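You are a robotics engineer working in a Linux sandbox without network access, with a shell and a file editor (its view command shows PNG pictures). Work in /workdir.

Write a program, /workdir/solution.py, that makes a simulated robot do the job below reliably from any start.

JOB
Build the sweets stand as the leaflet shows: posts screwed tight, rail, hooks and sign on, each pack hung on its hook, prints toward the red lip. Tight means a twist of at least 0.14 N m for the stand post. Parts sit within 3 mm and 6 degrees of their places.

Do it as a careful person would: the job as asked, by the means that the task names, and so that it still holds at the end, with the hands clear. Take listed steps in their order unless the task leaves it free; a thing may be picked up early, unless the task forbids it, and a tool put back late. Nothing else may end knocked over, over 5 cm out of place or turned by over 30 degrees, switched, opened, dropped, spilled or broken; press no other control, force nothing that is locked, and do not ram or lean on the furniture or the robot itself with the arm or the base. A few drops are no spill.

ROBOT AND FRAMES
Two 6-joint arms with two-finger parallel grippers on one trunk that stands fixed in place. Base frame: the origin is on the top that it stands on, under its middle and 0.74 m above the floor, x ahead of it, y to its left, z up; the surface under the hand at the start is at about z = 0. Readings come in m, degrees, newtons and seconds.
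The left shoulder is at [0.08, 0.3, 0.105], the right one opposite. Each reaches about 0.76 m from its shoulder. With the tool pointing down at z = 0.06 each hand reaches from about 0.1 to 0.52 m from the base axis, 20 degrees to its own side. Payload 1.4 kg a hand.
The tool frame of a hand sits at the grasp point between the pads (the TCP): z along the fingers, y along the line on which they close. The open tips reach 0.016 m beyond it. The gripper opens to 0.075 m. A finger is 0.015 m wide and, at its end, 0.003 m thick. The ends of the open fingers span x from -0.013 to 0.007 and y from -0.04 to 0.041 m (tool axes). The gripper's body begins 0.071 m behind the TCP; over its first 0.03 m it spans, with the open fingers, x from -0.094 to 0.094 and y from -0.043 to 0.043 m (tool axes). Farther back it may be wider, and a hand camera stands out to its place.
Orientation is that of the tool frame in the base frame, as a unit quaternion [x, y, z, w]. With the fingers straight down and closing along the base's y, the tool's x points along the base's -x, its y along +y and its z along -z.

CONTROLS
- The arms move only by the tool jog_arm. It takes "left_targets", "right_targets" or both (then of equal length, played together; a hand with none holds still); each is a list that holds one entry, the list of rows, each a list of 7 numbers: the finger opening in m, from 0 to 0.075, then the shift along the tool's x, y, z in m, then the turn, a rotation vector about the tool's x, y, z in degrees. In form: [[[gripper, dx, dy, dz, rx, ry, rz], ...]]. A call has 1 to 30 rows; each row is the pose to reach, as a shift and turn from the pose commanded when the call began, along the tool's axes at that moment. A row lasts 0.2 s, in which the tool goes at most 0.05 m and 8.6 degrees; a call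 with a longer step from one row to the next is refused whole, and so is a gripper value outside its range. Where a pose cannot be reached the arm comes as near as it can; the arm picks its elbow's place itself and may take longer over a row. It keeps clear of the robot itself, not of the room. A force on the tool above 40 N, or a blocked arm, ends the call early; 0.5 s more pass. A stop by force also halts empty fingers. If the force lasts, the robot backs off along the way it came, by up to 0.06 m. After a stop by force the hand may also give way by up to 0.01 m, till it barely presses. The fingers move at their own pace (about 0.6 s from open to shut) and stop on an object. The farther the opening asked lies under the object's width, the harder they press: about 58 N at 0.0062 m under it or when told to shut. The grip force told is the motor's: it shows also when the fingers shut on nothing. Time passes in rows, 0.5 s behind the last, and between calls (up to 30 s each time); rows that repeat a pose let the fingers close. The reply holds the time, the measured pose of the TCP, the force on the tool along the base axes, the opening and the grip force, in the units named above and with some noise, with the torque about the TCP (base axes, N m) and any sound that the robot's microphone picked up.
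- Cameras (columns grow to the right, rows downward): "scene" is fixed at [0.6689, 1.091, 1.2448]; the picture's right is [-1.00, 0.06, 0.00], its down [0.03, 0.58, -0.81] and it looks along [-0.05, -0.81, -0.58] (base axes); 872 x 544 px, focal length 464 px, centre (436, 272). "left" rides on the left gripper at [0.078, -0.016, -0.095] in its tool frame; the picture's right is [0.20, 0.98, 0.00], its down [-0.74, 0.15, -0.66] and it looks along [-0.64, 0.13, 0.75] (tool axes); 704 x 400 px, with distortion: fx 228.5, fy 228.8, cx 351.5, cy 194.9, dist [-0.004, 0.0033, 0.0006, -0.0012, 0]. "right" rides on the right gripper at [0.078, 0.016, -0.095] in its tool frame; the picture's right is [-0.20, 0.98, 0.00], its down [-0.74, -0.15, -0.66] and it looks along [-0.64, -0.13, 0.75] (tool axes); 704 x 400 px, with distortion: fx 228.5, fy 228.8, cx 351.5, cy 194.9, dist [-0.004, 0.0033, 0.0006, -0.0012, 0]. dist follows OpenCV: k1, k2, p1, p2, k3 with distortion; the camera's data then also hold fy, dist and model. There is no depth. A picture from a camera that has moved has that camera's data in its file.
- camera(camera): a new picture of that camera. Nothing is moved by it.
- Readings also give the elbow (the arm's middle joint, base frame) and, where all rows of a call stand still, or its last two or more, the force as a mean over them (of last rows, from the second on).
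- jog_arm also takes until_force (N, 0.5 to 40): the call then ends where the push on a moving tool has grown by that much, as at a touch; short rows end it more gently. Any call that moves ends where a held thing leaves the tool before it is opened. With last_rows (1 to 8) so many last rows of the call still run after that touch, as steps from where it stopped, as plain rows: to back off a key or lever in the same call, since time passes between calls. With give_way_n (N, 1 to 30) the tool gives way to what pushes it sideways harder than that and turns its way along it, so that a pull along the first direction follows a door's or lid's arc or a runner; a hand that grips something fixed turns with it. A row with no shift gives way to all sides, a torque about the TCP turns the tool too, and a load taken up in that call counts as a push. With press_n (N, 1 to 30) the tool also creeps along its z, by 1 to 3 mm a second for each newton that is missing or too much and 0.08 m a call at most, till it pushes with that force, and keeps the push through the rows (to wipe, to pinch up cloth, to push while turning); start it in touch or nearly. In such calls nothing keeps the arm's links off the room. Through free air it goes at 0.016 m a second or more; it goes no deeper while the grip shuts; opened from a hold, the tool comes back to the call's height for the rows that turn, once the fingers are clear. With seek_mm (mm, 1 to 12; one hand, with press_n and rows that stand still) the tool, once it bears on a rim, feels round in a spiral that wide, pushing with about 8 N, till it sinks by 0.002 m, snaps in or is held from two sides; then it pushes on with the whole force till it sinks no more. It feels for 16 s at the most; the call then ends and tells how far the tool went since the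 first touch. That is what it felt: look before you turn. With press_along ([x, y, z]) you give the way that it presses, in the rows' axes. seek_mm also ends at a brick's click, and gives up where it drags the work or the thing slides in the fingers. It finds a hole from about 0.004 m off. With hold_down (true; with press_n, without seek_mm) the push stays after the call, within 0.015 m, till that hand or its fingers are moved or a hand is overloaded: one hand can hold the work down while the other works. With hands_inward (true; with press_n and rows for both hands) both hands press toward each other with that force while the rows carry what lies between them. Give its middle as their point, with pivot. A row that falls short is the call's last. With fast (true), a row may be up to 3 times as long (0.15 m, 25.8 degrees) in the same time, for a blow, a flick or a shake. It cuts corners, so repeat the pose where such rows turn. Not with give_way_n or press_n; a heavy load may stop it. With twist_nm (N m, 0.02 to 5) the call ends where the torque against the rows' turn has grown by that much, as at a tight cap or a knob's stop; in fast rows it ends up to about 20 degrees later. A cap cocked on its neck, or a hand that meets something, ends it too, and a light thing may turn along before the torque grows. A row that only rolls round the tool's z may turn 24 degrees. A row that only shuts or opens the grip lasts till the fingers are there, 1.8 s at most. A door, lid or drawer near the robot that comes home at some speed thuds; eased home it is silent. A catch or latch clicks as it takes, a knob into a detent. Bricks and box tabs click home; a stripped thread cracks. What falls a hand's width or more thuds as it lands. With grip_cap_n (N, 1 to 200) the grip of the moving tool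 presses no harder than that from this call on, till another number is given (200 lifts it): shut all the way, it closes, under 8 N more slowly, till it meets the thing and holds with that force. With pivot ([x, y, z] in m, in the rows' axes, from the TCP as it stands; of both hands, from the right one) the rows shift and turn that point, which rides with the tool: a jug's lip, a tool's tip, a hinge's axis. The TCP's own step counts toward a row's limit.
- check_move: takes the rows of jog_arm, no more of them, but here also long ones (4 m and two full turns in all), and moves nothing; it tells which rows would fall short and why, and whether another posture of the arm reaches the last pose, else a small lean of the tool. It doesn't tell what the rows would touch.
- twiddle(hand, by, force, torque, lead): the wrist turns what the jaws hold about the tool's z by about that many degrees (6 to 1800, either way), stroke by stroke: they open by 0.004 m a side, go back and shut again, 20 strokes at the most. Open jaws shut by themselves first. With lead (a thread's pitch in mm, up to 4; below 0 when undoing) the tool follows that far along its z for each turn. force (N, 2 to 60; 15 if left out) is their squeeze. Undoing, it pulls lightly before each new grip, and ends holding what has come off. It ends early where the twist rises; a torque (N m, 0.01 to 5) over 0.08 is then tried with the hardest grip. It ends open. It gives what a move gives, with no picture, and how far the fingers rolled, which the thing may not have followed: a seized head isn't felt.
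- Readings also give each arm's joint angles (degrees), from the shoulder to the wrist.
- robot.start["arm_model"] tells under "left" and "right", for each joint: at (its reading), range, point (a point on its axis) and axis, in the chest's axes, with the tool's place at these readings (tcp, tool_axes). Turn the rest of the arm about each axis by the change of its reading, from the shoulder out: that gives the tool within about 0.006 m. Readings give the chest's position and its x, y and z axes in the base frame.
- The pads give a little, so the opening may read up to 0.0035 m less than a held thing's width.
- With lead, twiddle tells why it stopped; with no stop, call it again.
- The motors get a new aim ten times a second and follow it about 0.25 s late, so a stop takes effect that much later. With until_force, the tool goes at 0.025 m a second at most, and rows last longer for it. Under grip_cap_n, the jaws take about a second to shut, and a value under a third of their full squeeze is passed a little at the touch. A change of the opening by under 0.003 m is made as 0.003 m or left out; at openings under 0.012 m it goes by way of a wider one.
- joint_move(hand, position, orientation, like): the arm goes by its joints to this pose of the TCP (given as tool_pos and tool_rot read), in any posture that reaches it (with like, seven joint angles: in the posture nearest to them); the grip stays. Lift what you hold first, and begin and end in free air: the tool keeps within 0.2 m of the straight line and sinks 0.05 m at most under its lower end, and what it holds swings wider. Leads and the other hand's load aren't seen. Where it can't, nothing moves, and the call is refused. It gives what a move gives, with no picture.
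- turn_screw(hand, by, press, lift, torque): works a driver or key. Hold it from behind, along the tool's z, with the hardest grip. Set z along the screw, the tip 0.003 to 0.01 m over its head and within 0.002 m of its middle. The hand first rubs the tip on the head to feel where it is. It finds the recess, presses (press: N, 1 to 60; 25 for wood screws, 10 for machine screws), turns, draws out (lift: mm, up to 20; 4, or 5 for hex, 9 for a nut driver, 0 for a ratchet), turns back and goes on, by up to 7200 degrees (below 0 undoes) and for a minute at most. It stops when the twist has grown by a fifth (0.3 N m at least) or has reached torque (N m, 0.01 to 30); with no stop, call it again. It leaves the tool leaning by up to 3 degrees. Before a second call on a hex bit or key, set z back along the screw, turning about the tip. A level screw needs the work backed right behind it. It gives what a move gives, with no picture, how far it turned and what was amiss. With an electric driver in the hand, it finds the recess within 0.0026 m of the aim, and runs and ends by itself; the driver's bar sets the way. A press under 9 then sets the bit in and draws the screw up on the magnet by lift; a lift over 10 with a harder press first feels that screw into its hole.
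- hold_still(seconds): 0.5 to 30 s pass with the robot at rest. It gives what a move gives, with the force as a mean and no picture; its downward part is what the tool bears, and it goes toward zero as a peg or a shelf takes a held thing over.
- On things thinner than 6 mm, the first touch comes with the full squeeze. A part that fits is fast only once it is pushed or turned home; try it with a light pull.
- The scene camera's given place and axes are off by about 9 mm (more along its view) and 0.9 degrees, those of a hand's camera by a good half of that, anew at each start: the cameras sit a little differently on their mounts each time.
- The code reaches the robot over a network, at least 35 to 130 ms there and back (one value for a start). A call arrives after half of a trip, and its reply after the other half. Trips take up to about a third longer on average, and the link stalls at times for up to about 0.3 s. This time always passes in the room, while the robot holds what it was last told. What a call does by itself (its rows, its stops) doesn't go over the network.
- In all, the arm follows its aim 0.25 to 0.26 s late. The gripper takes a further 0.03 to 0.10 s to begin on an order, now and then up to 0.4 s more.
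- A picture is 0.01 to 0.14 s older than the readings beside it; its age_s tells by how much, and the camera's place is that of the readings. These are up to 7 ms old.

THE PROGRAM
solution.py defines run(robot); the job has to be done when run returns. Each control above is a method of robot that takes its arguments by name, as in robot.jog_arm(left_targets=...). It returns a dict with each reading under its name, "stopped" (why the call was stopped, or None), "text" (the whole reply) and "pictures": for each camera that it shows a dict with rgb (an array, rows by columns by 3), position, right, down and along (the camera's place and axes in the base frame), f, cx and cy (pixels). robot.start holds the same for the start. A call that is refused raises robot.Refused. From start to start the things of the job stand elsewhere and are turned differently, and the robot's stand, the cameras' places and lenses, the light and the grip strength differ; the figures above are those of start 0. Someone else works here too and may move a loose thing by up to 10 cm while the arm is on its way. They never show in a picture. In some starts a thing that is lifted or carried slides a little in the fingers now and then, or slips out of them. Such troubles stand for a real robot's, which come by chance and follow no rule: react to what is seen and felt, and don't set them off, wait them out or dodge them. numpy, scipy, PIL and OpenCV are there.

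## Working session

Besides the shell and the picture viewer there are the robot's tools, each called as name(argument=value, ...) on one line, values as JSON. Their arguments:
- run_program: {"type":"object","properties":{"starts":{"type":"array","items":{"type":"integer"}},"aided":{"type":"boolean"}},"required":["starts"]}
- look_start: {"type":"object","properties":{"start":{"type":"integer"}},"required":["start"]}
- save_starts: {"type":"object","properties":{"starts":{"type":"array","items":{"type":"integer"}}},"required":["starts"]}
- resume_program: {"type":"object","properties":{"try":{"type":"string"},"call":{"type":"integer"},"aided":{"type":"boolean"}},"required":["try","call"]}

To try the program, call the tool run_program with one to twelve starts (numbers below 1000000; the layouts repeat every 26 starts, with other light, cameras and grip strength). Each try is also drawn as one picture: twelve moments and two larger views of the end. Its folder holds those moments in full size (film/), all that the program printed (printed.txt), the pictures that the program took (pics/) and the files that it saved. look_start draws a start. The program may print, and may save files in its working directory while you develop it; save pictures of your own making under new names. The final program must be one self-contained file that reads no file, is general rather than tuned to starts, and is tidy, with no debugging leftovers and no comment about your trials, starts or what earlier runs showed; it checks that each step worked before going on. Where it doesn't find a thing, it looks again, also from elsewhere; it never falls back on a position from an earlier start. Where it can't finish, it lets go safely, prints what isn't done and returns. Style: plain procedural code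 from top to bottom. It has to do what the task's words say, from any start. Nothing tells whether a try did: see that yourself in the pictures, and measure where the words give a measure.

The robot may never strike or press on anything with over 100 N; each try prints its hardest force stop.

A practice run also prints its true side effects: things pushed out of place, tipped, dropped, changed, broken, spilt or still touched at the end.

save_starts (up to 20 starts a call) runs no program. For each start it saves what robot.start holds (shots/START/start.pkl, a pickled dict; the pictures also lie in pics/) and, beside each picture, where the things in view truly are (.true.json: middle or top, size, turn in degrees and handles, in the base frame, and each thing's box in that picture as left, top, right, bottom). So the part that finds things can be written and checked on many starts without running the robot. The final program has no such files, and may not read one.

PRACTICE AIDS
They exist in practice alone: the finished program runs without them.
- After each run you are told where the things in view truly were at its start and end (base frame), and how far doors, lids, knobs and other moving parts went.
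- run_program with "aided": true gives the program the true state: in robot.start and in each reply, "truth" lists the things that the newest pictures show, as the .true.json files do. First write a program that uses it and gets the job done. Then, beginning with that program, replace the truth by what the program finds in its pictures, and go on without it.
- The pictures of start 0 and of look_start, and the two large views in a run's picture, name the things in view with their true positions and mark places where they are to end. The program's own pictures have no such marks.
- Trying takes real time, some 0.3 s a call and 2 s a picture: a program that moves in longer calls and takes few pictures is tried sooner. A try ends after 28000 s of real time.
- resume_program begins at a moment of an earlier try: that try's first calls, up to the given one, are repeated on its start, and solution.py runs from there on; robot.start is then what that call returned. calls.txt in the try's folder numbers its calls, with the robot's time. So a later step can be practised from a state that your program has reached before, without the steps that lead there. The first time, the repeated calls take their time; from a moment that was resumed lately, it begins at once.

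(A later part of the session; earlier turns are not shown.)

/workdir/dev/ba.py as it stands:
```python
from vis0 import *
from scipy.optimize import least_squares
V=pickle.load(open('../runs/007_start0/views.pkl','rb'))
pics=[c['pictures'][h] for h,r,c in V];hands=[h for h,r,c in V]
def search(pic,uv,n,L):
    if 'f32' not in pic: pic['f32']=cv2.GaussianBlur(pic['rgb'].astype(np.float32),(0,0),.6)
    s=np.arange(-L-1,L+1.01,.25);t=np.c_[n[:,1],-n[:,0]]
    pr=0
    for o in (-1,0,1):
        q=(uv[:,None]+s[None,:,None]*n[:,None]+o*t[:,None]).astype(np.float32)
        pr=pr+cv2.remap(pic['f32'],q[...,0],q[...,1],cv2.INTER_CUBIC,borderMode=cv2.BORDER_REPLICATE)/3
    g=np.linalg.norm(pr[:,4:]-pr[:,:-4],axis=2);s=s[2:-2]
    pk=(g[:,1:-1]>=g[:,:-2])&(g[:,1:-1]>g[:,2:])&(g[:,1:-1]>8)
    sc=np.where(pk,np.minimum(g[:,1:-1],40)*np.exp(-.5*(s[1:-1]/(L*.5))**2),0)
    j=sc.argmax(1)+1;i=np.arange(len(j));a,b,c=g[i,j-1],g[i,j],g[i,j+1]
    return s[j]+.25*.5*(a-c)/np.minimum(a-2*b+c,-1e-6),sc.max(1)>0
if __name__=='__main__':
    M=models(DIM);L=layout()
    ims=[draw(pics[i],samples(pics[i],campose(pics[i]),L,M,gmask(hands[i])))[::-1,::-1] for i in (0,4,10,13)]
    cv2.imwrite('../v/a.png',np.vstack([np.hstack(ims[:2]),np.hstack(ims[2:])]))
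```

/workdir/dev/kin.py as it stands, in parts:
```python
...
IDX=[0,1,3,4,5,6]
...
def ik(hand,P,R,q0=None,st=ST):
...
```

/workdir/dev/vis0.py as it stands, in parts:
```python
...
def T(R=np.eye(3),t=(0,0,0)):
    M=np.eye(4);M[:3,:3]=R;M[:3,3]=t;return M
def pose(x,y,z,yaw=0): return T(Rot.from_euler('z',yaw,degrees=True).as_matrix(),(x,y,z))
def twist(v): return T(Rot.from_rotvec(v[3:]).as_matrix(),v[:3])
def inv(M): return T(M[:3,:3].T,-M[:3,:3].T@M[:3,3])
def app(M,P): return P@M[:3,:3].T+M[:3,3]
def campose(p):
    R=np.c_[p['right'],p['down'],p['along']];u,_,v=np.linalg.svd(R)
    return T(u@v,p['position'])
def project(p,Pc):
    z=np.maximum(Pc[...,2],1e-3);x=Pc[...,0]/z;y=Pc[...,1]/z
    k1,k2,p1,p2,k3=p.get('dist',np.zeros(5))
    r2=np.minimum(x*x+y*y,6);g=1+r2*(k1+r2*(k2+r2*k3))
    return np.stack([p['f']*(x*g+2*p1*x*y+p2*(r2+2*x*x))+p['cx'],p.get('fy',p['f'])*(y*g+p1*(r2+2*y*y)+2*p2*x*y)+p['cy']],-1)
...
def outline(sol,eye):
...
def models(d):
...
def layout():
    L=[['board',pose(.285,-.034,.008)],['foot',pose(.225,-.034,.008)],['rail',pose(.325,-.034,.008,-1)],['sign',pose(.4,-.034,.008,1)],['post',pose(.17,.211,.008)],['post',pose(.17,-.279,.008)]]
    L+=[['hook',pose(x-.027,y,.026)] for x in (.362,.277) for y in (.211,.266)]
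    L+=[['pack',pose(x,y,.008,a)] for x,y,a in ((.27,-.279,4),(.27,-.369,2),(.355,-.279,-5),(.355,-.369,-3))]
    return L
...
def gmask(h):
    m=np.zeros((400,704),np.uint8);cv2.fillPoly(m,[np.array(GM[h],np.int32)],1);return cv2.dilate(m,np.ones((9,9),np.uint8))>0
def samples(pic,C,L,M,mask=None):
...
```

```bash
cd /workdir/dev; cat > exp_head.py <<'EOF'
import numpy as np,pickle
from scipy.spatial.transform import Rotation as Rot
np.set_printoptions(precision=2,suppress=True,linewidth=200)
DOWN=np.diag([-1.,1,-1])
def ori(yaw=0,pitch=0,roll=0):
    return (Rot.from_euler('z',yaw,degrees=True)*Rot.from_euler('y',-pitch,degrees=True)*Rot.from_euler('x',roll,degrees=True)).as_matrix()@DOWN
CMD={};G={'left':.075,'right':.075}
def rd(r,h): return np.array(r[h+'_tool_pos']),Rot.from_quat(r[h+'_tool_rot']).as_matrix()
def jm(robot,h,P,R):
    CMD[h]=(np.array(P,float),R)
    return robot.joint_move(hand=h,position=list(map(float,P)),orientation=Rot.from_matrix(R).as_quat().tolist())
def jog(robot,h,poses,**k):
    P0,R0=CMD[h]
    rows=[[G[h],*(R0.T@(np.array(P)-P0)),*np.degrees(Rot.from_matrix(R0.T@R).as_rotvec())] for P,R in poses]
    CMD[h]=(np.array(poses[-1][0],float),poses[-1][1])
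    return robot.jog_arm(**{h+'_targets':[[list(map(float,r)) for r in rows]]},**k)
def err(r,h,P,R):
    p,rr=rd(r,h);return np.r_[(p-P)*1000,np.degrees(Rot.from_matrix(rr@R.T).as_rotvec())]
EOF
cat exp_head.py > ../solution.py; cat >> ../solution.py <<'EOF'
def run(robot):
    out=[]
    def snap(h,tag):
        r=robot.hold_still(seconds=.5);c=robot.camera(camera=h);out.append((h,r,c,tag))
    jm(robot,'left',(0.36,0.28,0.18),ori(-20,15));jm(robot,'right',(0.36,-0.28,0.18),ori(20,15))
    jm(robot,'left',(0.25,0.12,0.17),ori(-90,15))
    jm(robot,'right',(0.25,-0.2,0.19),ori(90,30))
    for w in (.075,.05,.026,.012,0.):
        for h in G:
            G[h]=w;r=jog(robot,h,[CMD[h]]*3);print(h,w,r[h+'_width'],r[h+'_finger_force']);snap(h,'w')
    G['left']=.026;G['right']=.075
    for h in G: jog(robot,h,[CMD[h]]*3)
    jm(robot,'left',(0.25,0.06,0.12),ori(0,0))
    jm(robot,'right',(0.25,-0.06,0.15),ori(90,35));snap('right','o')
    jm(robot,'right',(0.27,-0.04,0.10),ori(90,25));snap('right','o')
    jm(robot,'right',(0.25,-0.12,0.17),ori(90,25))
    jm(robot,'left',(0.25,0.06,0.12),ori(-90,0))
    jm(robot,'right',(0.25,-0.06,0.15),ori(90,35));snap('right','o')
    jm(robot,'right',(0.25,-0.2,0.19),ori(90,30))
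    P=np.array([.21,.1,.11]);R=ori(-90,0);r=jm(robot,'left',P,R);print('arrive',err(r,'left',P,R))
    for ax in range(3):
        for s in (1,2,3,4,6,8,6,4,2,0,-2,-4,-6,-8,-4,0):
            r=jog(robot,'left',[(P+np.eye(3)[ax]*s*.001,R)]);print(ax,s,err(r,'left',P,R),r['left_force'],r['time'])
            if s in(8,0,-8): snap('left','s')
    pickle.dump(out,open('views.pkl','wb'))
EOF
```

```text
(no output)
```

run_program(starts=[0])

```text
start 0: the program crashed; ended at 37 s after 41 calls; force stops 0; side effects: none; picture: runs/008_start0/film.png
truly, at the start (base frame, m): hook rail middle [0.325, -0.034, 0.016], turned 89.0 degrees; header sign middle [0.4, -0.034, 0.037], turned 91.0 degrees; display hook middle [0.362, 0.211, 0.028], turned 90.0 degrees; haw flakes pack middle [0.27, -0.279, 0.056], turned 94.0 degrees; display hook middle [0.362, 0.266, 0.028], turned 90.0 degrees; mint drops pack middle [0.355, -0.369, 0.056], turned 87.0 degrees; display hook middle [0.277, 0.211, 0.028], turned 90.0 degrees; ginger candy pack middle [0.27, -0.369, 0.056], turned 92.0 degrees; display hook middle [0.277, 0.266, 0.028], turned 90.0 degrees; plum candy pack middle [0.355, -0.279, 0.056], turned 85.0 degrees; stand post middle [0.17, -0.279, 0.072], turned 91.0 degrees; stand post middle [0.17, 0.211, 0.072], turned 90.0 degrees; hook block middle [0.293, 0.238, 0.017], turned 90.0 degrees; spice box middle [0.355, 0.517, 0.035], turned 87.0 degrees; sesame paste jar middle [0.235, 0.52, 0.033], turned 94.0 degrees; sweets stand board middle [0.285, -0.034, 0.004], turned 90.0 degrees
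truly, at the end (base frame, m): hook rail middle [0.325, -0.034, 0.016], turned 89.0 degrees; header sign middle [0.4, -0.034, 0.037], turned 91.0 degrees; display hook middle [0.362, 0.211, 0.028], turned 90.0 degrees; haw flakes pack middle [0.27, -0.279, 0.056], turned 94.0 degrees; display hook middle [0.362, 0.266, 0.028], turned 90.0 degrees; mint drops pack middle [0.355, -0.369, 0.056], turned 87.0 degrees; display hook middle [0.277, 0.211, 0.028], turned 90.0 degrees; ginger candy pack middle [0.27, -0.369, 0.056], turned 92.0 degrees; display hook middle [0.277, 0.266, 0.028], turned 90.0 degrees; plum candy pack middle [0.355, -0.279, 0.056], turned 85.0 degrees; stand post middle [0.17, -0.279, 0.072], turned 91.0 degrees; stand post middle [0.17, 0.211, 0.072], turned 90.0 degrees; stand foot middle [0.225, -0.034, 0.019], turned 90.0 degrees; sweets stand board middle [0.285, -0.034, 0.004], turned 90.0 degrees; hook block middle [0.293, 0.238, 0.017], turned 90.0 degrees; sweets stand leaflet middle [-0.17, 0.185, 0.145], turned 91.0 degrees
left 0.075 0.0751 0.1
right 0.075 0.0751 0.1
left 0.05 0.05 0.0
right 0.05 0.05 0.0
left 0.026 0.0258 0.0
right 0.026 0.0258 0.0
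left 0.012 0.0119 0.1
right 0.012 0.0119 0.1
left 0.0 0.0 44.3
right 0.0 0.0 44.3
Traceback (most recent call last):
  File "solution.py", line 33, in run
    jm(robot,'right',(0.27,-0.04,0.10),ori(90,25));snap('right','o')
    ~~^^^^^^^^^^^^^^^^^^^^^^^^^^^^^^^^^^^^^^^^^^^^
  File "solution.py", line 11, in jm
    return robot.joint_move(hand=h,position=list(map(float,P)),orientation=Rot.from_matrix(R).as_quat().tolist())
           ~~~~~~~~~~~~~~~~^^^^^^^^^^^^^^^^^^^^^^^^^^^^^^^^^^^^^^^^^^^^^^^^^^^^^^^^^^^^^^^^^^^^^^^^^^^^^^^^^^^^^^
Refused: it found no way there; nothing moved
```

```bash
cd /workdir; python3 - <<'EOF'
s=open('solution.py').read()
s=s.replace("""    CMD[h]=(np.array(P,float),R)
    return robot.joint_move(hand=h,position=list(map(float,P)),orientation=Rot.from_matrix(R).as_quat().tolist())""","""    try: r=robot.joint_move(hand=h,position=list(map(float,P)),orientation=Rot.from_matrix(R).as_quat().tolist())
    except robot.Refused as e: print('refused',h,P,e);return None
    CMD[h]=(np.array(P,float),R)
    return r""")
s=s.replace("(0.27,-0.04,0.10),ori(90,25)","(0.27,-0.07,0.10),ori(90,25)")
open('solution.py','w').write(s)
open('dev/exp_head.py','w').write(s[:s.index('def run')])
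EOF
```

```text
(no output)
```

run_program(starts=[0], aided=true)

```text
start 0: the program ran to its end; ended at 98 s after 122 calls; force stops 0; side effects: none; picture: runs/009_start0/film.png
truly, at the start (base frame, m): hook rail middle [0.325, -0.034, 0.016], turned 89.0 degrees; header sign middle [0.4, -0.034, 0.037], turned 91.0 degrees; display hook middle [0.362, 0.211, 0.028], turned 90.0 degrees; haw flakes pack middle [0.27, -0.279, 0.056], turned 94.0 degrees; display hook middle [0.362, 0.266, 0.028], turned 90.0 degrees; mint drops pack middle [0.355, -0.369, 0.056], turned 87.0 degrees; display hook middle [0.277, 0.211, 0.028], turned 90.0 degrees; ginger candy pack middle [0.27, -0.369, 0.056], turned 92.0 degrees; display hook middle [0.277, 0.266, 0.028], turned 90.0 degrees; plum candy pack middle [0.355, -0.279, 0.056], turned 85.0 degrees; stand post middle [0.17, -0.279, 0.072], turned 91.0 degrees; stand post middle [0.17, 0.211, 0.072], turned 90.0 degrees; hook block middle [0.293, 0.238, 0.017], turned 90.0 degrees; spice box middle [0.355, 0.517, 0.035], turned 87.0 degrees; sesame paste jar middle [0.235, 0.52, 0.033], turned 94.0 degrees; sweets stand board middle [0.285, -0.034, 0.004], turned 90.0 degrees
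truly, at the end (base frame, m): hook rail middle [0.325, -0.034, 0.016], turned 89.0 degrees; header sign middle [0.4, -0.034, 0.037], turned 91.0 degrees; display hook middle [0.362, 0.211, 0.028], turned 90.0 degrees; haw flakes pack middle [0.27, -0.279, 0.056], turned 94.0 degrees; display hook middle [0.362, 0.266, 0.028], turned 90.0 degrees; mint drops pack middle [0.355, -0.369, 0.056], turned 87.0 degrees; display hook middle [0.277, 0.211, 0.028], turned 90.0 degrees; ginger candy pack middle [0.27, -0.369, 0.056], turned 92.0 degrees; display hook middle [0.277, 0.266, 0.028], turned 90.0 degrees; plum candy pack middle [0.355, -0.279, 0.056], turned 85.0 degrees; stand post middle [0.17, -0.279, 0.072], turned 91.0 degrees; stand post middle [0.17, 0.211, 0.072], turned 90.0 degrees; stand foot middle [0.225, -0.034, 0.019], turned 90.0 degrees; sweets stand board middle [0.285, -0.034, 0.004], turned 90.0 degrees; hook block middle [0.293, 0.238, 0.017], turned 90.0 degrees; sweets stand leaflet middle [-0.17, 0.185, 0.145], turned 91.0 degrees
 -0.32] [1.1, -2.0, 1.0] 53.9
0 -2 [-0.2   0.   -1.3   0.41  0.24 -0.16] [2.6, -2.3, 1.3] 55.9
0 -4 [-1.8  -0.5  -0.9   0.32  0.32 -0.16] [1.4, -1.9, 0.4] 56.7
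0 -6 [-3.4  -1.2  -0.7   0.32  0.32 -0.32] [3.0, -2.8, 1.5] 57.5
0 -8 [-5.5  -0.9  -0.5   0.32  0.32 -0.32] [2.2, -2.0, 0.4] 58.3
0 -4 [-4.   -0.1  -0.9   0.32  0.32 -0.08] [-0.7, 0.8, 0.4] 60.3
0 0 [-1.3   1.2  -0.7   0.32  0.32 -0.  ] [-2.6, 3.7, -1.3] 61.1
1 1 [-1.    1.4  -0.6   0.32  0.32 -0.  ] [-1.4, 2.2, -0.9] 63.2
1 2 [-0.6   1.5  -0.7   0.16  0.16 -0.  ] [-0.3, 0.1, 0.9] 64.0
1 3 [-0.4   1.9  -0.6   0.32  0.16 -0.  ] [-0.7, -0.2, 0.5] 64.8
1 4 [ 0.    2.4  -1.    0.32  0.32 -0.  ] [2.0, -3.3, 1.3] 65.6
1 6 [ 0.3   3.9  -0.4   0.32  0.32 -0.  ] [2.5, -2.8, 1.3] 66.4
1 8 [-0.2   6.5  -1.    0.41  0.24 -0.  ] [0.2, -2.5, 0.5] 67.2
1 6 [-0.5   6.2  -1.1   0.41  0.24 -0.  ] [0.1, 0.2, -1.2] 69.2
1 4 [-0.9   6.1  -1.1   0.41  0.24 -0.16] [-0.5, 1.0, -1.1] 70.0
1 2 [-1.3   4.9  -0.3   0.16  0.16 -0.16] [-1.0, 2.3, -1.5] 70.9
1 0 [-0.6   3.   -0.5   0.16  0.16 -0.16] [-0.2, 3.1, -1.2] 71.7
1 -2 [ 0.3  -0.3   0.    0.08  0.24 -0.16] [-1.8, 3.9, -1.7] 73.7
1 -4 [-0.7  -1.8  -0.7   0.16  0.16 -0.16] [-0.6, 2.0, -1.3] 74.5
1 -6 [ 0.3  -4.    0.3   0.08  0.08 -0.16] [-1.0, 3.5, -1.5] 75.3
1 -8 [ 0.1  -5.8   0.    0.08  0.08 -0.16] [-1.0, 2.2, -1.0] 76.1
1 -4 [ 0.7  -5.3   0.1  -0.    0.16 -0.16] [0.2, -1.6, 0.3] 78.1
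1 0 [ 0.3  -2.5  -1.    0.32  0.32 -0.08] [0.8, -2.4, -0.3] 79.0
2 1 [ 0.2  -2.2  -1.    0.41  0.24 -0.  ] [0.6, -2.2, 0.3] 81.0
2 2 [-0.2  -1.8  -0.4   0.41  0.41 -0.  ] [-0.2, -0.8, -0.3] 81.8
2 3 [-0.4  -1.1   0.6   0.41  0.24 -0.  ] [-0.3, -1.7, -0.1] 82.6
2 4 [-0.8  -0.6   1.    0.49  0.32 -0.  ] [1.1, -2.3, 0.5] 83.4
2 6 [-1.5   0.2   1.7   0.65  0.49 -0.  ] [0.7, 0.0, -1.5] 84.2
2 8 [-1.4   0.2   4.3   0.65  0.49 -0.16] [0.7, -0.9, -1.4] 85.0
2 6 [-0.9   0.    4.5   0.57  0.41 -0.  ] [0.8, -2.8, -0.4] 87.0
2 4 [-0.4  -1.4   4.1   0.16  0.16 -0.16] [0.6, -2.5, 1.5] 87.9
2 2 [-0.7  -1.2   1.2   0.32  0.16 -0.16] [0.7, -1.5, 0.7] 88.7
2 0 [-0.7  -1.3  -0.4   0.32  0.16 -0.  ] [1.1, -2.1, 1.0] 89.5
2 -2 [-0.4  -0.8  -1.7   0.16  0.16 -0.  ] [1.8, -3.9, 0.6] 91.5
2 -4 [-0.1  -1.4  -3.2   0.08  0.08 -0.  ] [0.6, -1.9, 0.2] 92.3
2 -6 [ 0.2  -1.7  -5.1  -0.    0.16 -0.  ] [-0.8, -0.7, 2.8] 93.1
2 -8 [-0.5  -1.5  -7.6   0.08  0.08 -0.  ] [-0.1, -1.0, 1.1] 93.9
2 -4 [-1.4   0.2  -7.    0.41  0.24 -0.  ] [-0.4, -0.1, -1.8] 96.0
2 0 [-1.6   1.   -4.1   0.65  0.49 -0.  ] [-0.3, -0.6, -1.5] 96.8
```

```bash
cd /workdir; sed -n 11,22p runs/009_start0/printed.txt; python3 -c "
import cv2,glob,numpy as np,pickle
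V=pickle.load(open('runs/009_start0/views.pkl','rb'))
ims=[c['pictures'][h]['rgb'][::-1,::-1,::-1].copy() for h,r,c,t in V]
I=[0,4,8,10,11,12]
cv2.imwrite('v/a.png',np.vstack([np.hstack([ims[i] for i in I[2*j:2*j+2]]) for j in range(3)]))
"
```

```text
refused left (0.25, 0.06, 0.12) it found no way there; nothing moved
arrive [ 0.8  -0.4  -0.9   0.24  0.24  0.65]
0 1 [ 0.9   0.   -0.9   0.32  0.16  0.32] [0.5, -0.6, 0.1] 45.4
0 2 [ 1.3   0.1  -1.    0.32  0.16  0.16] [0.4, 0.4, -1.3] 46.2
0 3 [ 1.8   0.5  -0.8   0.32  0.16  0.16] [-0.7, 0.0, -1.6] 47.0
0 4 [ 2.2   0.6  -0.8   0.32  0.16 -0.  ] [-1.5, 0.3, -1.5] 47.8
0 6 [ 4.1   1.5  -0.5   0.24  0.24 -0.  ] [-2.2, 1.9, -2.6] 48.6
0 8 [ 5.8   1.5  -0.9   0.24  0.24 -0.  ] [-2.3, 1.5, -0.9] 49.4
0 6 [ 5.4   1.6  -0.8   0.32  0.16 -0.  ] [-0.4, 0.6, -1.1] 51.4
0 4 [ 4.6   1.1  -0.7   0.32  0.16 -0.16] [-2.7, 3.2, -2.7] 52.2
0 2 [ 3.2   0.4  -0.6   0.32  0.16 -0.32] [0.2, -0.2, 0.2] 53.0
0 0 [ 2.   -0.2  -0.8   0.16  0.16 -0.32] [1.1, -2.0, 1.0] 53.9
```

View /workdir/v/a.png

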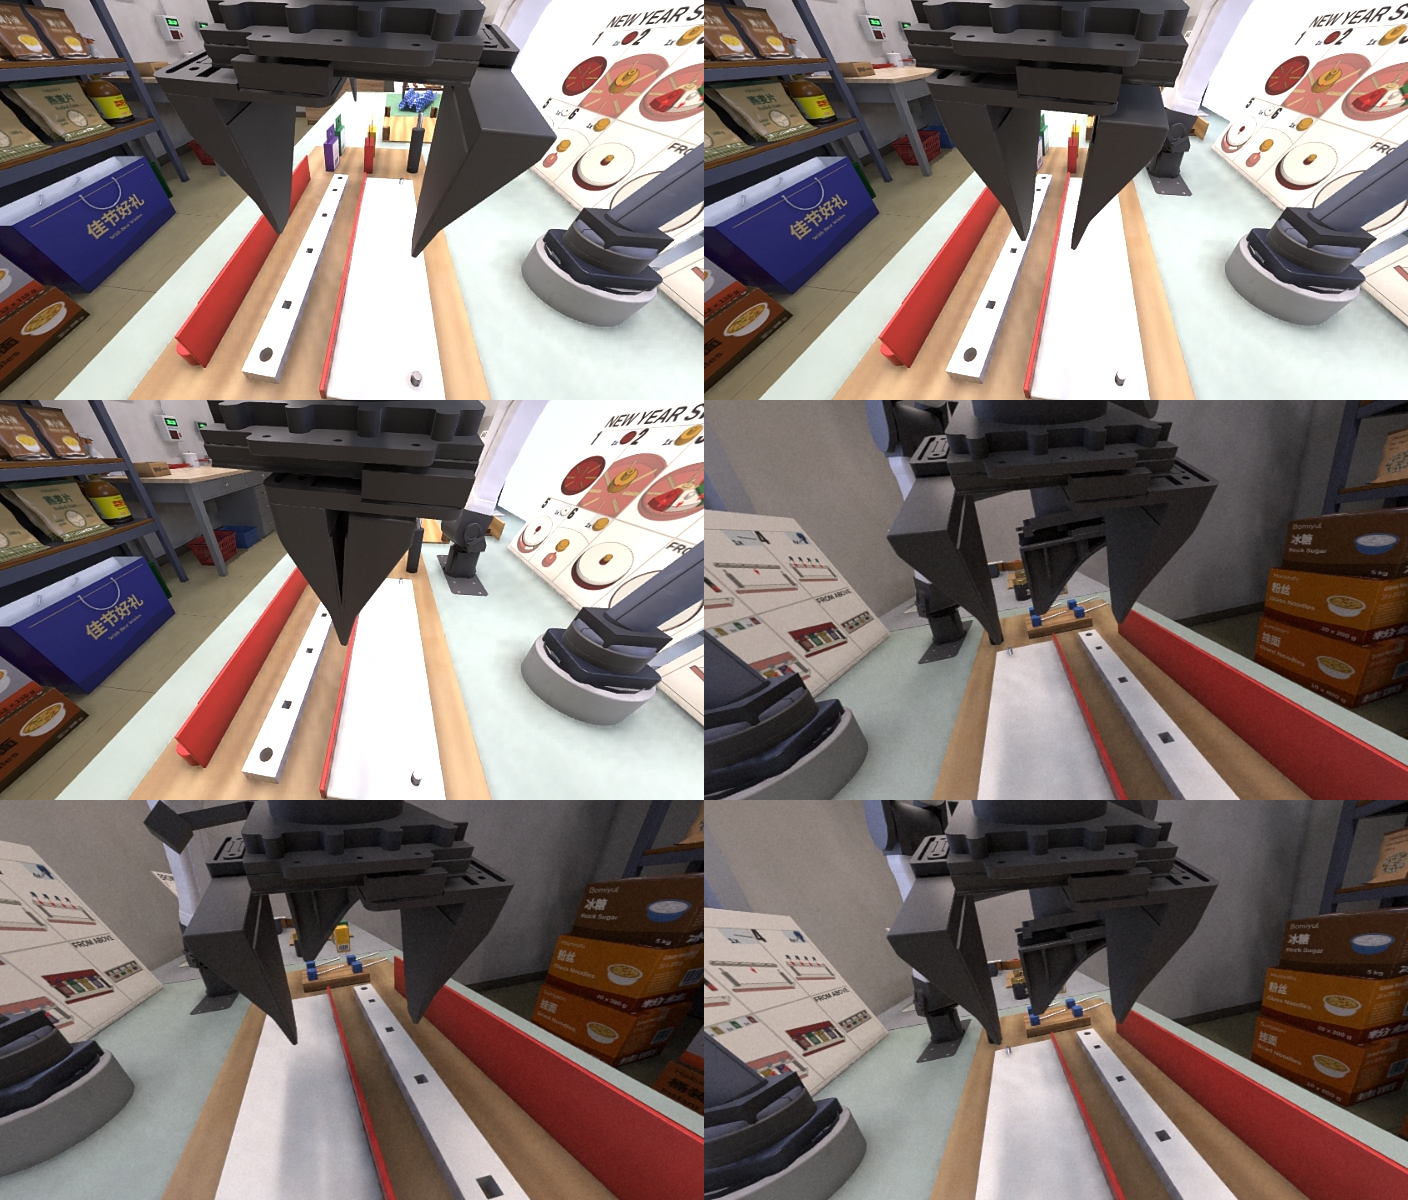

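```bash
cd /workdir/dev; cat > bl.py <<'EOF'
import ba
from ba import *
np.set_printoptions(precision=2,suppress=True,linewidth=200)
dim,XS,CS=pickle.load(open('ba2.pkl','rb'))
M=models(dim);L=[(n,X) for (n,_),X in zip(layout(),XS)]
def fitcam(pic,hand,C,Ls):
    mask=gmask(hand)
    for Lp in Ls:
        S=samples(pic,C,L,M,mask)
        W=np.vstack([app(X,outline(M[n],app(inv(X),C[:3,3]))[0][s[0]]) for (n,X),s in zip(L,S)])
        uv=np.vstack([s[1] for s in S]);n=np.vstack([s[2] for s in S])
        d,ok=search(pic,uv,n,Lp);tg=uv+d[:,None]*n
        for it in range(4):
            f=lambda v:((project(pic,app(inv(C@twist(v)),W[ok]))-tg[ok])*n[ok]).sum(1)
            r=f(np.zeros(6));J=np.stack([(f(e*1e-5)-r)/1e-5 for e in np.eye(6)],1)
            w=1/(1+(r/(Lp*.25))**2)
            C=C@twist(-np.linalg.solve(J.T@(J*w[:,None])+np.eye(6)*1e3,J.T@(w*r)))
    return C,(np.abs(d[ok])<1).sum()/len(d)
if __name__=='__main__':
  W=pickle.load(open('../runs/009_start0/views.pkl','rb'))
  D=inv(campose(pics[9]))@CS[9]
  for h,r,c,t in W:
    if t!='s': continue
    p=c['pictures'][h];C0=campose(p);C,q=fitcam(p,h,C0@D,(12,8,5,3,2,2));D=inv(C0)@C
    tip=np.array([0,-.03,.125])
    print(round(q,2),np.array(r['left_tool_pos'])*1000,(app(C,tip)-app(C0,tip))*1000,np.degrees(Rot.from_matrix((C@inv(C0))[:3,:3]).as_rotvec()),(C0[:3,3]-r['left_tool_pos'])*1000)
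EOF
python3 bl.py
cat exp_head.py > ../solution.py; cat >> ../solution.py <<'EOF'
def run(robot):
    out=[];log=[]
    def snap(h,tag):
        r=robot.hold_still(seconds=.5);c=robot.camera(camera=h);out.append((h,r,c,tag))
    jm(robot,'left',(0.36,0.28,0.18),ori(-20,15));jm(robot,'right',(0.36,-0.28,0.18),ori(20,15))
    jm(robot,'left',(0.3,0.2,0.17),ori(0,0));jm(robot,'left',(0.28,0.07,0.075),ori(0,0))
    G['left']=.026;jog(robot,'left',[CMD['left']]*3)
    jm(robot,'right',(0.28,-0.1,0.19),ori(90,10))
    jm(robot,'right',(0.28,-0.055,0.14),ori(90,5));snap('right','o')
    jm(robot,'right',(0.33,-0.055,0.12),ori(110,5));snap('right','o')
    jm(robot,'right',(0.25,-0.2,0.19),ori(90,30))
    rng=np.random.default_rng(0)
    for P,R in ((np.array([.21,.1,.11]),ori(-90,0)),(np.array([.2,-.12,.16]),ori(-90,25))):
        jm(robot,'left',P+[0,0,.03],R)
        r=jog(robot,'left',[(P,R)]);print('arrive',err(r,'left',P,R))
        for s in (.5,1,2,4,8,16):
            r=robot.hold_still(seconds=s);print('  wait',s,err(r,'left',P,R))
        for k in range(60):
            sc=(1,.3,.1)[k%3]
            Pc=(P if k%3==0 else CMD['left'][0])+rng.normal(size=3)*.008*sc;Rc=Rot.from_rotvec(rng.normal(size=3)*.03*sc).as_matrix()@(R if k%3==0 else CMD['left'][1])
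            r=jog(robot,'left',[(Pc,Rc)]*(1+k%2));log.append((Pc,Rc,r))
    pickle.dump(out,open('views.pkl','wb'));pickle.dump(log,open('log.pkl','wb'))
EOF
```

```text
0.6 [215.8 101.5 109.1] [  3.46 -12.54   3.84] [ 1.15 -3.03 -4.31] [-16.7  77.8  94. ]
0.6 [212.   99.8 109.2] [  4.43 -12.04   3.49] [ 1.17 -3.01 -4.06] [-16.1  77.7  94.2]
0.61 [204.5  99.1 109.5] [  4.33 -11.59   2.89] [ 1.04 -3.13 -4.23] [-15.7  77.7  94.1]
0.6 [208.9 101.4 109.3] [  3.42 -12.63   3.37] [ 1.13 -3.15 -4.3 ] [-16.3  77.5  94.1]
0.58 [209.8 106.4 108.9] [  3.24 -12.54   3.45] [ 1.06 -3.16 -4.33] [-16.5  77.7  94.1]
0.59 [209.4 103.  109.5] [  4.28 -12.37   3.38] [ 1.38 -3.2  -3.99] [-16.2  77.9  93.9]
0.6 [210.1  94.2 110. ] [  4.76 -11.75   3.43] [ 0.98 -3.06 -4.07] [-16.5  78.2  94. ]
0.59 [210.3  97.5 108.9] [  3.11 -12.93   3.14] [ 1.22 -3.17 -4.31] [-16.3  77.5  94.1]
0.57 [208.6 100.1 114.3] [  3.61 -12.78   2.99] [ 1.21 -3.17 -4.32] [-16.   76.9  94.6]
0.6 [209.3  98.8 109.6] [  3.25 -13.04   3.2 ] [ 1.24 -3.14 -4.32] [-16.3  78.2  94.2]
0.62 [209.5  98.5 102.4] [  3.74 -12.24   3.24] [ 0.95 -3.02 -4.33] [-16.8  78.2  94.1]
0.62 [208.4 101.  105.9] [  3.73 -12.29   3.31] [ 0.68 -3.   -4.44] [-16.2  77.2  94.5]
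```

run_program(starts=[0], aided=true)

```text
start 0: the program crashed; ended at 81 s after 58 calls; force stops 0; side effects: none; picture: runs/010_start0/film.png
truly, at the start (base frame, m): hook rail middle [0.325, -0.034, 0.016], turned 89.0 degrees; header sign middle [0.4, -0.034, 0.037], turned 91.0 degrees; display hook middle [0.362, 0.211, 0.028], turned 90.0 degrees; haw flakes pack middle [0.27, -0.279, 0.056], turned 94.0 degrees; display hook middle [0.362, 0.266, 0.028], turned 90.0 degrees; mint drops pack middle [0.355, -0.369, 0.056], turned 87.0 degrees; display hook middle [0.277, 0.211, 0.028], turned 90.0 degrees; ginger candy pack middle [0.27, -0.369, 0.056], turned 92.0 degrees; display hook middle [0.277, 0.266, 0.028], turned 90.0 degrees; plum candy pack middle [0.355, -0.279, 0.056], turned 85.0 degrees; stand post middle [0.17, -0.279, 0.072], turned 91.0 degrees; stand post middle [0.17, 0.211, 0.072], turned 90.0 degrees; hook block middle [0.293, 0.238, 0.017], turned 90.0 degrees; spice box middle [0.355, 0.517, 0.035], turned 87.0 degrees; sesame paste jar middle [0.235, 0.52, 0.033], turned 94.0 degrees; sweets stand board middle [0.285, -0.034, 0.004], turned 90.0 degrees
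truly, at the end (base frame, m): hook rail middle [0.325, -0.034, 0.016], turned 89.0 degrees; header sign middle [0.4, -0.034, 0.037], turned 91.0 degrees; display hook middle [0.362, 0.211, 0.028], turned 90.0 degrees; haw flakes pack middle [0.27, -0.279, 0.056], turned 94.0 degrees; display hook middle [0.362, 0.266, 0.028], turned 90.0 degrees; mint drops pack middle [0.355, -0.369, 0.056], turned 87.0 degrees; display hook middle [0.277, 0.211, 0.028], turned 90.0 degrees; ginger candy pack middle [0.27, -0.369, 0.056], turned 92.0 degrees; display hook middle [0.277, 0.266, 0.028], turned 90.0 degrees; plum candy pack middle [0.355, -0.279, 0.056], turned 85.0 degrees; stand post middle [0.17, -0.279, 0.072], turned 91.0 degrees; stand post middle [0.17, 0.211, 0.072], turned 90.0 degrees; stand foot middle [0.225, -0.034, 0.019], turned 90.0 degrees; sweets stand board middle [0.285, -0.034, 0.004], turned 90.0 degrees; hook block middle [0.293, 0.238, 0.017], turned 90.0 degrees; sweets stand leaflet middle [-0.17, 0.185, 0.145], turned 91.0 degrees
refused right (0.28, -0.055, 0.14) it found no way there; nothing moved
refused right (0.33, -0.055, 0.12) it found no way there; nothing moved
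arrive [-0.2  -1.    0.3  -0.    0.16  0.32]
  wait 0.5 [-0.2  -1.3   0.3  -0.08  0.08  0.32]
  wait 1 [-0.2  -1.3   0.3  -0.08  0.08  0.32]
  wait 2 [-0.2  -1.3   0.3  -0.08  0.08  0.32]
  wait 4 [-0.2  -1.3   0.3  -0.08  0.08  0.32]
  wait 8 [-0.2  -1.3   0.3  -0.08  0.08  0.32]
  wait 16 [-0.2  -1.3   0.2  -0.08  0.08  0.32]
Traceback (most recent call last):
  File "solution.py", line 41, in run
    r=jog(robot,'left',[(Pc,Rc)]*(1+k%2));log.append((Pc,Rc,r))
  File "solution.py", line 18, in jog
    return robot.jog_arm(**{h+'_targets':[[list(map(float,r)) for r in rows]]},**k)
           ~~~~~~~~~~~~~^^^^^^^^^^^^^^^^^^^^^^^^^^^^^^^^^^^^^^^^^^^^^^^^^^^^^^^^^^^
Refused: row 1 steps farther than a row can; nothing moved
```

```bash
cd /workdir/dev; cat exp_head.py > ../solution.py; cat >> ../solution.py <<'EOF'
def run(robot):
    out=[];log=[]
    def snap(h,tag):
        r=robot.hold_still(seconds=.5);c=robot.camera(camera=h);out.append((h,r,c,tag))
    jm(robot,'left',(0.36,0.28,0.18),ori(-20,15));jm(robot,'right',(0.36,-0.28,0.18),ori(20,15))
    jm(robot,'left',(0.3,0.2,0.17),ori(0,0));jm(robot,'left',(0.28,0.07,0.10),ori(0,0))
    G['left']=.026;jog(robot,'left',[CMD['left']]*3)
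    jm(robot,'right',(0.28,-0.12,0.19),ori(90,25))
    jm(robot,'right',(0.28,-0.08,0.17),ori(90,25));snap('right','o')
    jm(robot,'right',(0.36,-0.06,0.17),ori(90,25));snap('right','o')
    jm(robot,'right',(0.34,-0.02,0.17),ori(60,35));snap('right','o')
    jm(robot,'right',(0.33,-0.35,0.19),ori(20,15))
    rng=np.random.default_rng(0)
    for P,R in ((np.array([.21,.1,.11]),ori(-90,0)),(np.array([.2,-.1,.16]),ori(-90,25))):
        jm(robot,'left',P+[0,0,.03],R)
        r=jog(robot,'left',[(P,R)]);print('arrive',err(r,'left',P,R))
        for k in range(75):
            sc=(1,.3,.1)[k%3]
            Pc=(P if k%3==0 else CMD['left'][0])+rng.uniform(-1,1,3)*.01*sc;Rc=Rot.from_rotvec(rng.uniform(-1,1,3)*.03*sc).as_matrix()@(R if k%3==0 else CMD['left'][1])
            r=jog(robot,'left',[(Pc,Rc)]*(1+k%2));log.append((Pc,Rc,r))
    pickle.dump(out,open('views.pkl','wb'));pickle.dump(log,open('log.pkl','wb'))
EOF
```

```text
(no output)
```

run_program(starts=[0], aided=true)

```text
start 0: the program ran to its end; ended at 154 s after 170 calls; force stops 0; side effects: none; picture: runs/011_start0/film.png
truly, at the start (base frame, m): hook rail middle [0.325, -0.034, 0.016], turned 89.0 degrees; header sign middle [0.4, -0.034, 0.037], turned 91.0 degrees; display hook middle [0.362, 0.211, 0.028], turned 90.0 degrees; haw flakes pack middle [0.27, -0.279, 0.056], turned 94.0 degrees; display hook middle [0.362, 0.266, 0.028], turned 90.0 degrees; mint drops pack middle [0.355, -0.369, 0.056], turned 87.0 degrees; display hook middle [0.277, 0.211, 0.028], turned 90.0 degrees; ginger candy pack middle [0.27, -0.369, 0.056], turned 92.0 degrees; display hook middle [0.277, 0.266, 0.028], turned 90.0 degrees; plum candy pack middle [0.355, -0.279, 0.056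], turned 85.0 degrees; stand post middle [0.17, -0.279, 0.072], turned 91.0 degrees; stand post middle [0.17, 0.211, 0.072], turned 90.0 degrees; hook block middle [0.293, 0.238, 0.017], turned 90.0 degrees; spice box middle [0.355, 0.517, 0.035], turned 87.0 degrees; sesame paste jar middle [0.235, 0.52, 0.033], turned 94.0 degrees; sweets stand board middle [0.285, -0.034, 0.004], turned 90.0 degrees
truly, at the end (base frame, m): hook rail middle [0.325, -0.034, 0.016], turned 89.0 degrees; header sign middle [0.4, -0.034, 0.037], turned 91.0 degrees; display hook middle [0.362, 0.211, 0.028], turned 90.0 degrees; haw flakes pack middle [0.27, -0.279, 0.056], turned 94.0 degrees; display hook middle [0.362, 0.266, 0.028], turned 90.0 degrees; mint drops pack middle [0.355, -0.369, 0.056], turned 87.0 degrees; display hook middle [0.277, 0.211, 0.028], turned 90.0 degrees; ginger candy pack middle [0.27, -0.369, 0.056], turned 92.0 degrees; display hook middle [0.277, 0.266, 0.028], turned 90.0 degrees; plum candy pack middle [0.355, -0.279, 0.056], turned 85.0 degrees; stand post middle [0.17, -0.279, 0.072], turned 91.0 degrees; stand post middle [0.17, 0.211, 0.072], turned 90.0 degrees; stand foot middle [0.225, -0.034, 0.019], turned 90.0 degrees; sweets stand board middle [0.285, -0.034, 0.004], turned 90.0 degrees; hook block middle [0.293, 0.238, 0.017], turned 90.0 degrees; bag tray middle [0.145, -0.625, 0.022], turned 90.0 degrees
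refused right (0.36, -0.06, 0.17) it found no way there; nothing moved
refused right (0.34, -0.02, 0.17) it found no way there; nothing moved
arrive [ 0.3  -0.2  -0.5   0.32  0.32  0.32]
arrive [ 1.7  -0.4  -4.2   1.01  0.19  0.12]
```

```bash
cd /workdir/dev; cat > fr.py <<'EOF'
from kin import *
import cv2
import matplotlib
EOF
python3 fr.py 2>&1 | tail -1; cat > fr.py <<'EOF'
from kin import *
import cv2
np.set_printoptions(precision=2,suppress=True,linewidth=200)
log=pickle.load(open('../runs/011_start0/log.pkl','rb'))
QC=[];QM=[];QR=[]
for P,R,r in log:
    q0=np.array(r['left_joint angles'])
    QC.append(ik('left',P,R,q0)[0][IDX]);QM.append(ik('left',np.array(r['left_tool_pos']),Rot.from_quat(r['left_tool_rot']).as_matrix(),q0)[0][IDX]);QR.append(q0[IDX])
QC,QM,QR=map(np.array,(QC,QM,QR))
print('ik-read',(QM-QR).mean(0),(QM-QR).std(0))
im=np.full((900,1500,3),255,np.uint8)
for j in range(6):
    ox,oy=250+500*(j%3),225+450*(j//3)
    cv2.line(im,(ox-240,oy),(ox+240,oy),(0,0,0));cv2.line(im,(ox,oy-215),(ox,oy+215),(0,0,0))
    for s in(-2,-1,1,2): cv2.line(im,(ox+s*100,oy-215),(ox+s*100,oy+215),(200,200,200));cv2.line(im,(ox-240,oy+s*100),(ox+240,oy+s*100),(200,200,200))
    for k in range(1,len(log)):
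        if k==75: continue
        x=np.clip(QC[k,j]-QM[k-1,j],-2.4,2.4);y=QM[k,j]-QC[k,j]
        cv2.circle(im,(int(ox+x*100),int(oy-y*200)),3,(255,0,0) if k<75 else (0,0,255),-1 if k%75%2 else 1)
cv2.imwrite('../v/a.png',im)
V=pickle.load(open('../runs/011_start0/views.pkl','rb'))
im=V[0][2]['pictures']['right']['rgb'][::-1,::-1,::-1]
cv2.imwrite('../v/b.png',cv2.resize((255*(im[50:250,200:520]/255.)**.6).astype(np.uint8),None,fx=3,fy=3,interpolation=cv2.INTER_CUBIC))
EOF
python3 fr.py
```

```text
ModuleNotFoundError: No module named 'matplotlib'
ik-read [-0.    0.01 -0.02  0.    0.    0.  ] [0.04 0.06 0.08 0.07 0.06 0.06]
```

View /workdir/v/a.png

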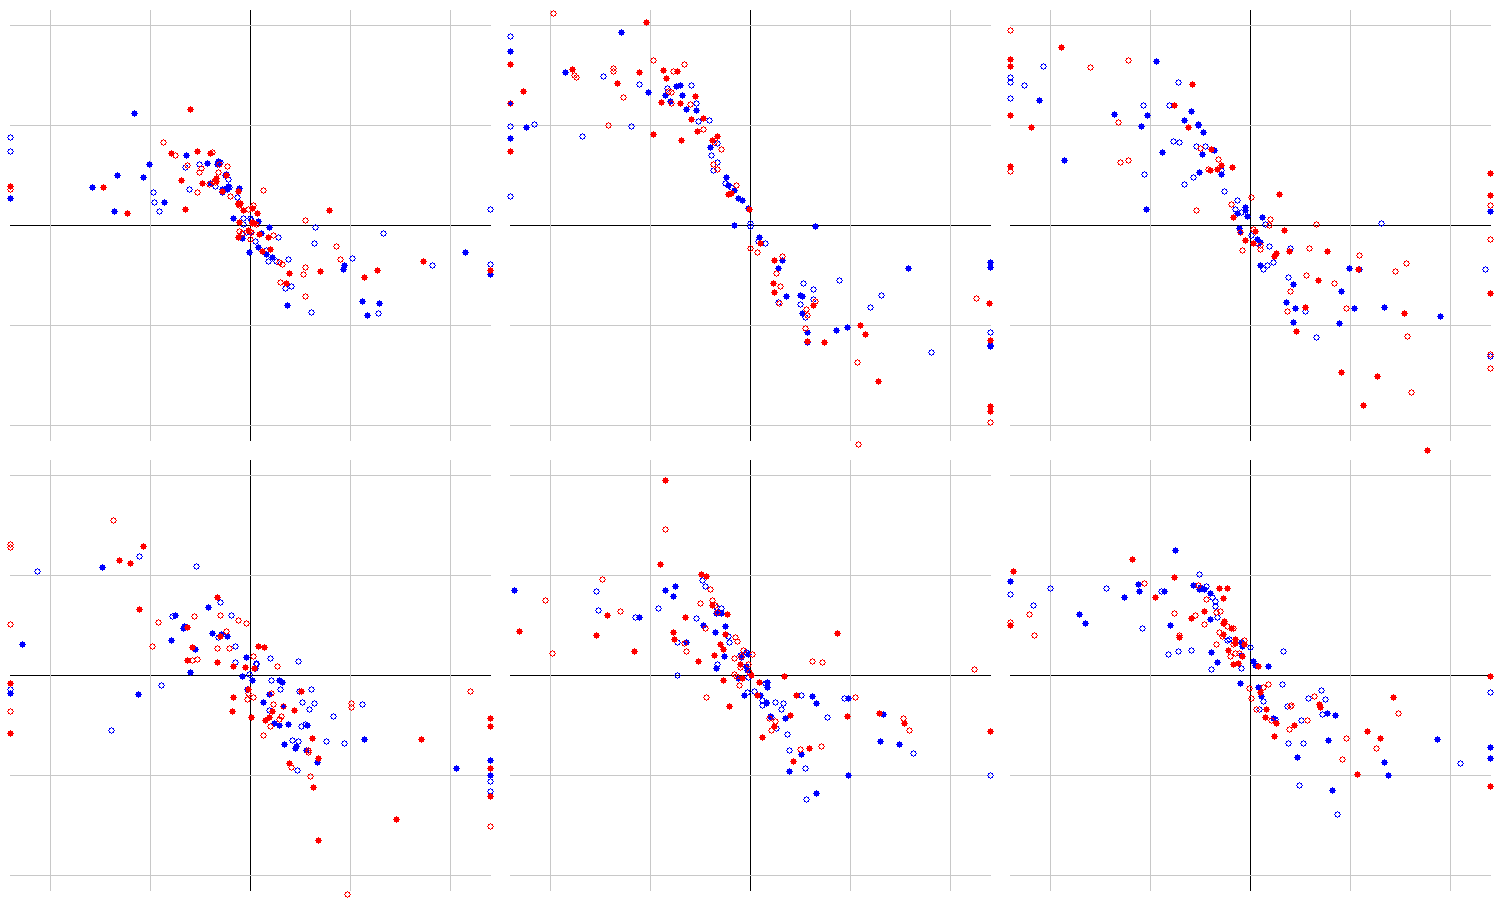

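View /workdir/v/b.png

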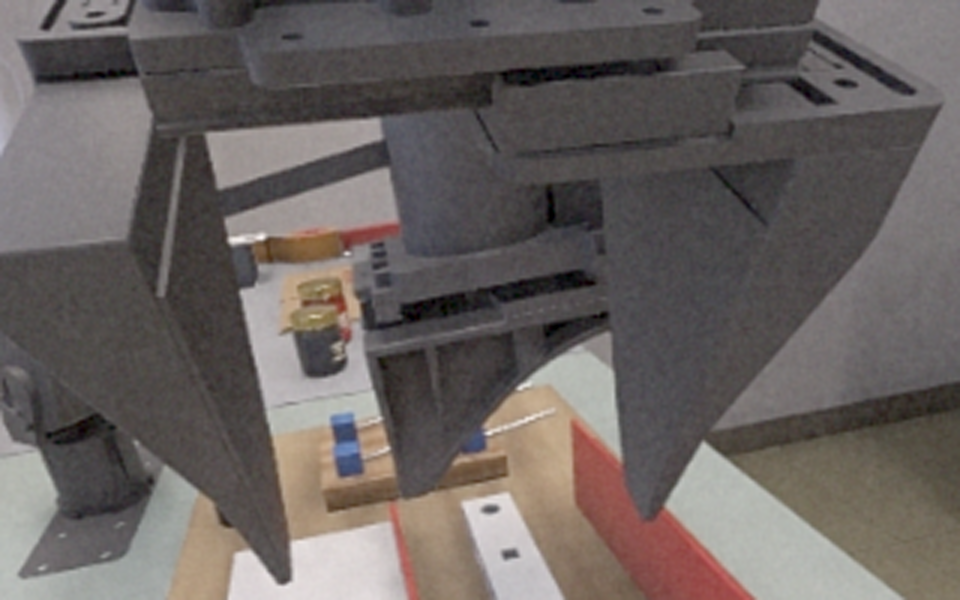

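```bash
cd /workdir/dev
cat > fg.py <<'EOF'
from vis0 import *
V=pickle.load(open('../runs/009_start0/views.pkl','rb'))
ims=[]
for i,x0 in ((0,140),(4,200)):
    im=V[i][2]['pictures']['left']['rgb'][130:370,x0:x0+420,::-1]
    im=cv2.resize((255*np.clip(im/150.,0,1)**.8).astype(np.uint8),None,fx=3,fy=3,interpolation=cv2.INTER_CUBIC)
    for u in range(x0,x0+420,20): cv2.putText(im,str(u),((u-x0)*3+1,10),0,.35,(0,0,255));cv2.line(im,((u-x0)*3+1,10),((u-x0)*3+1,18),(0,0,255))
    for v in range(140,370,20): cv2.putText(im,str(v),(10,(v-130)*3+4),0,.35,(0,0,255));cv2.line(im,(0,(v-130)*3+1),(8,(v-130)*3+1),(0,0,255))
    ims.append(im)
cv2.imwrite('../v/a.png',np.vstack(ims))
EOF
python3 fg.py
```

```text
(no output)
```

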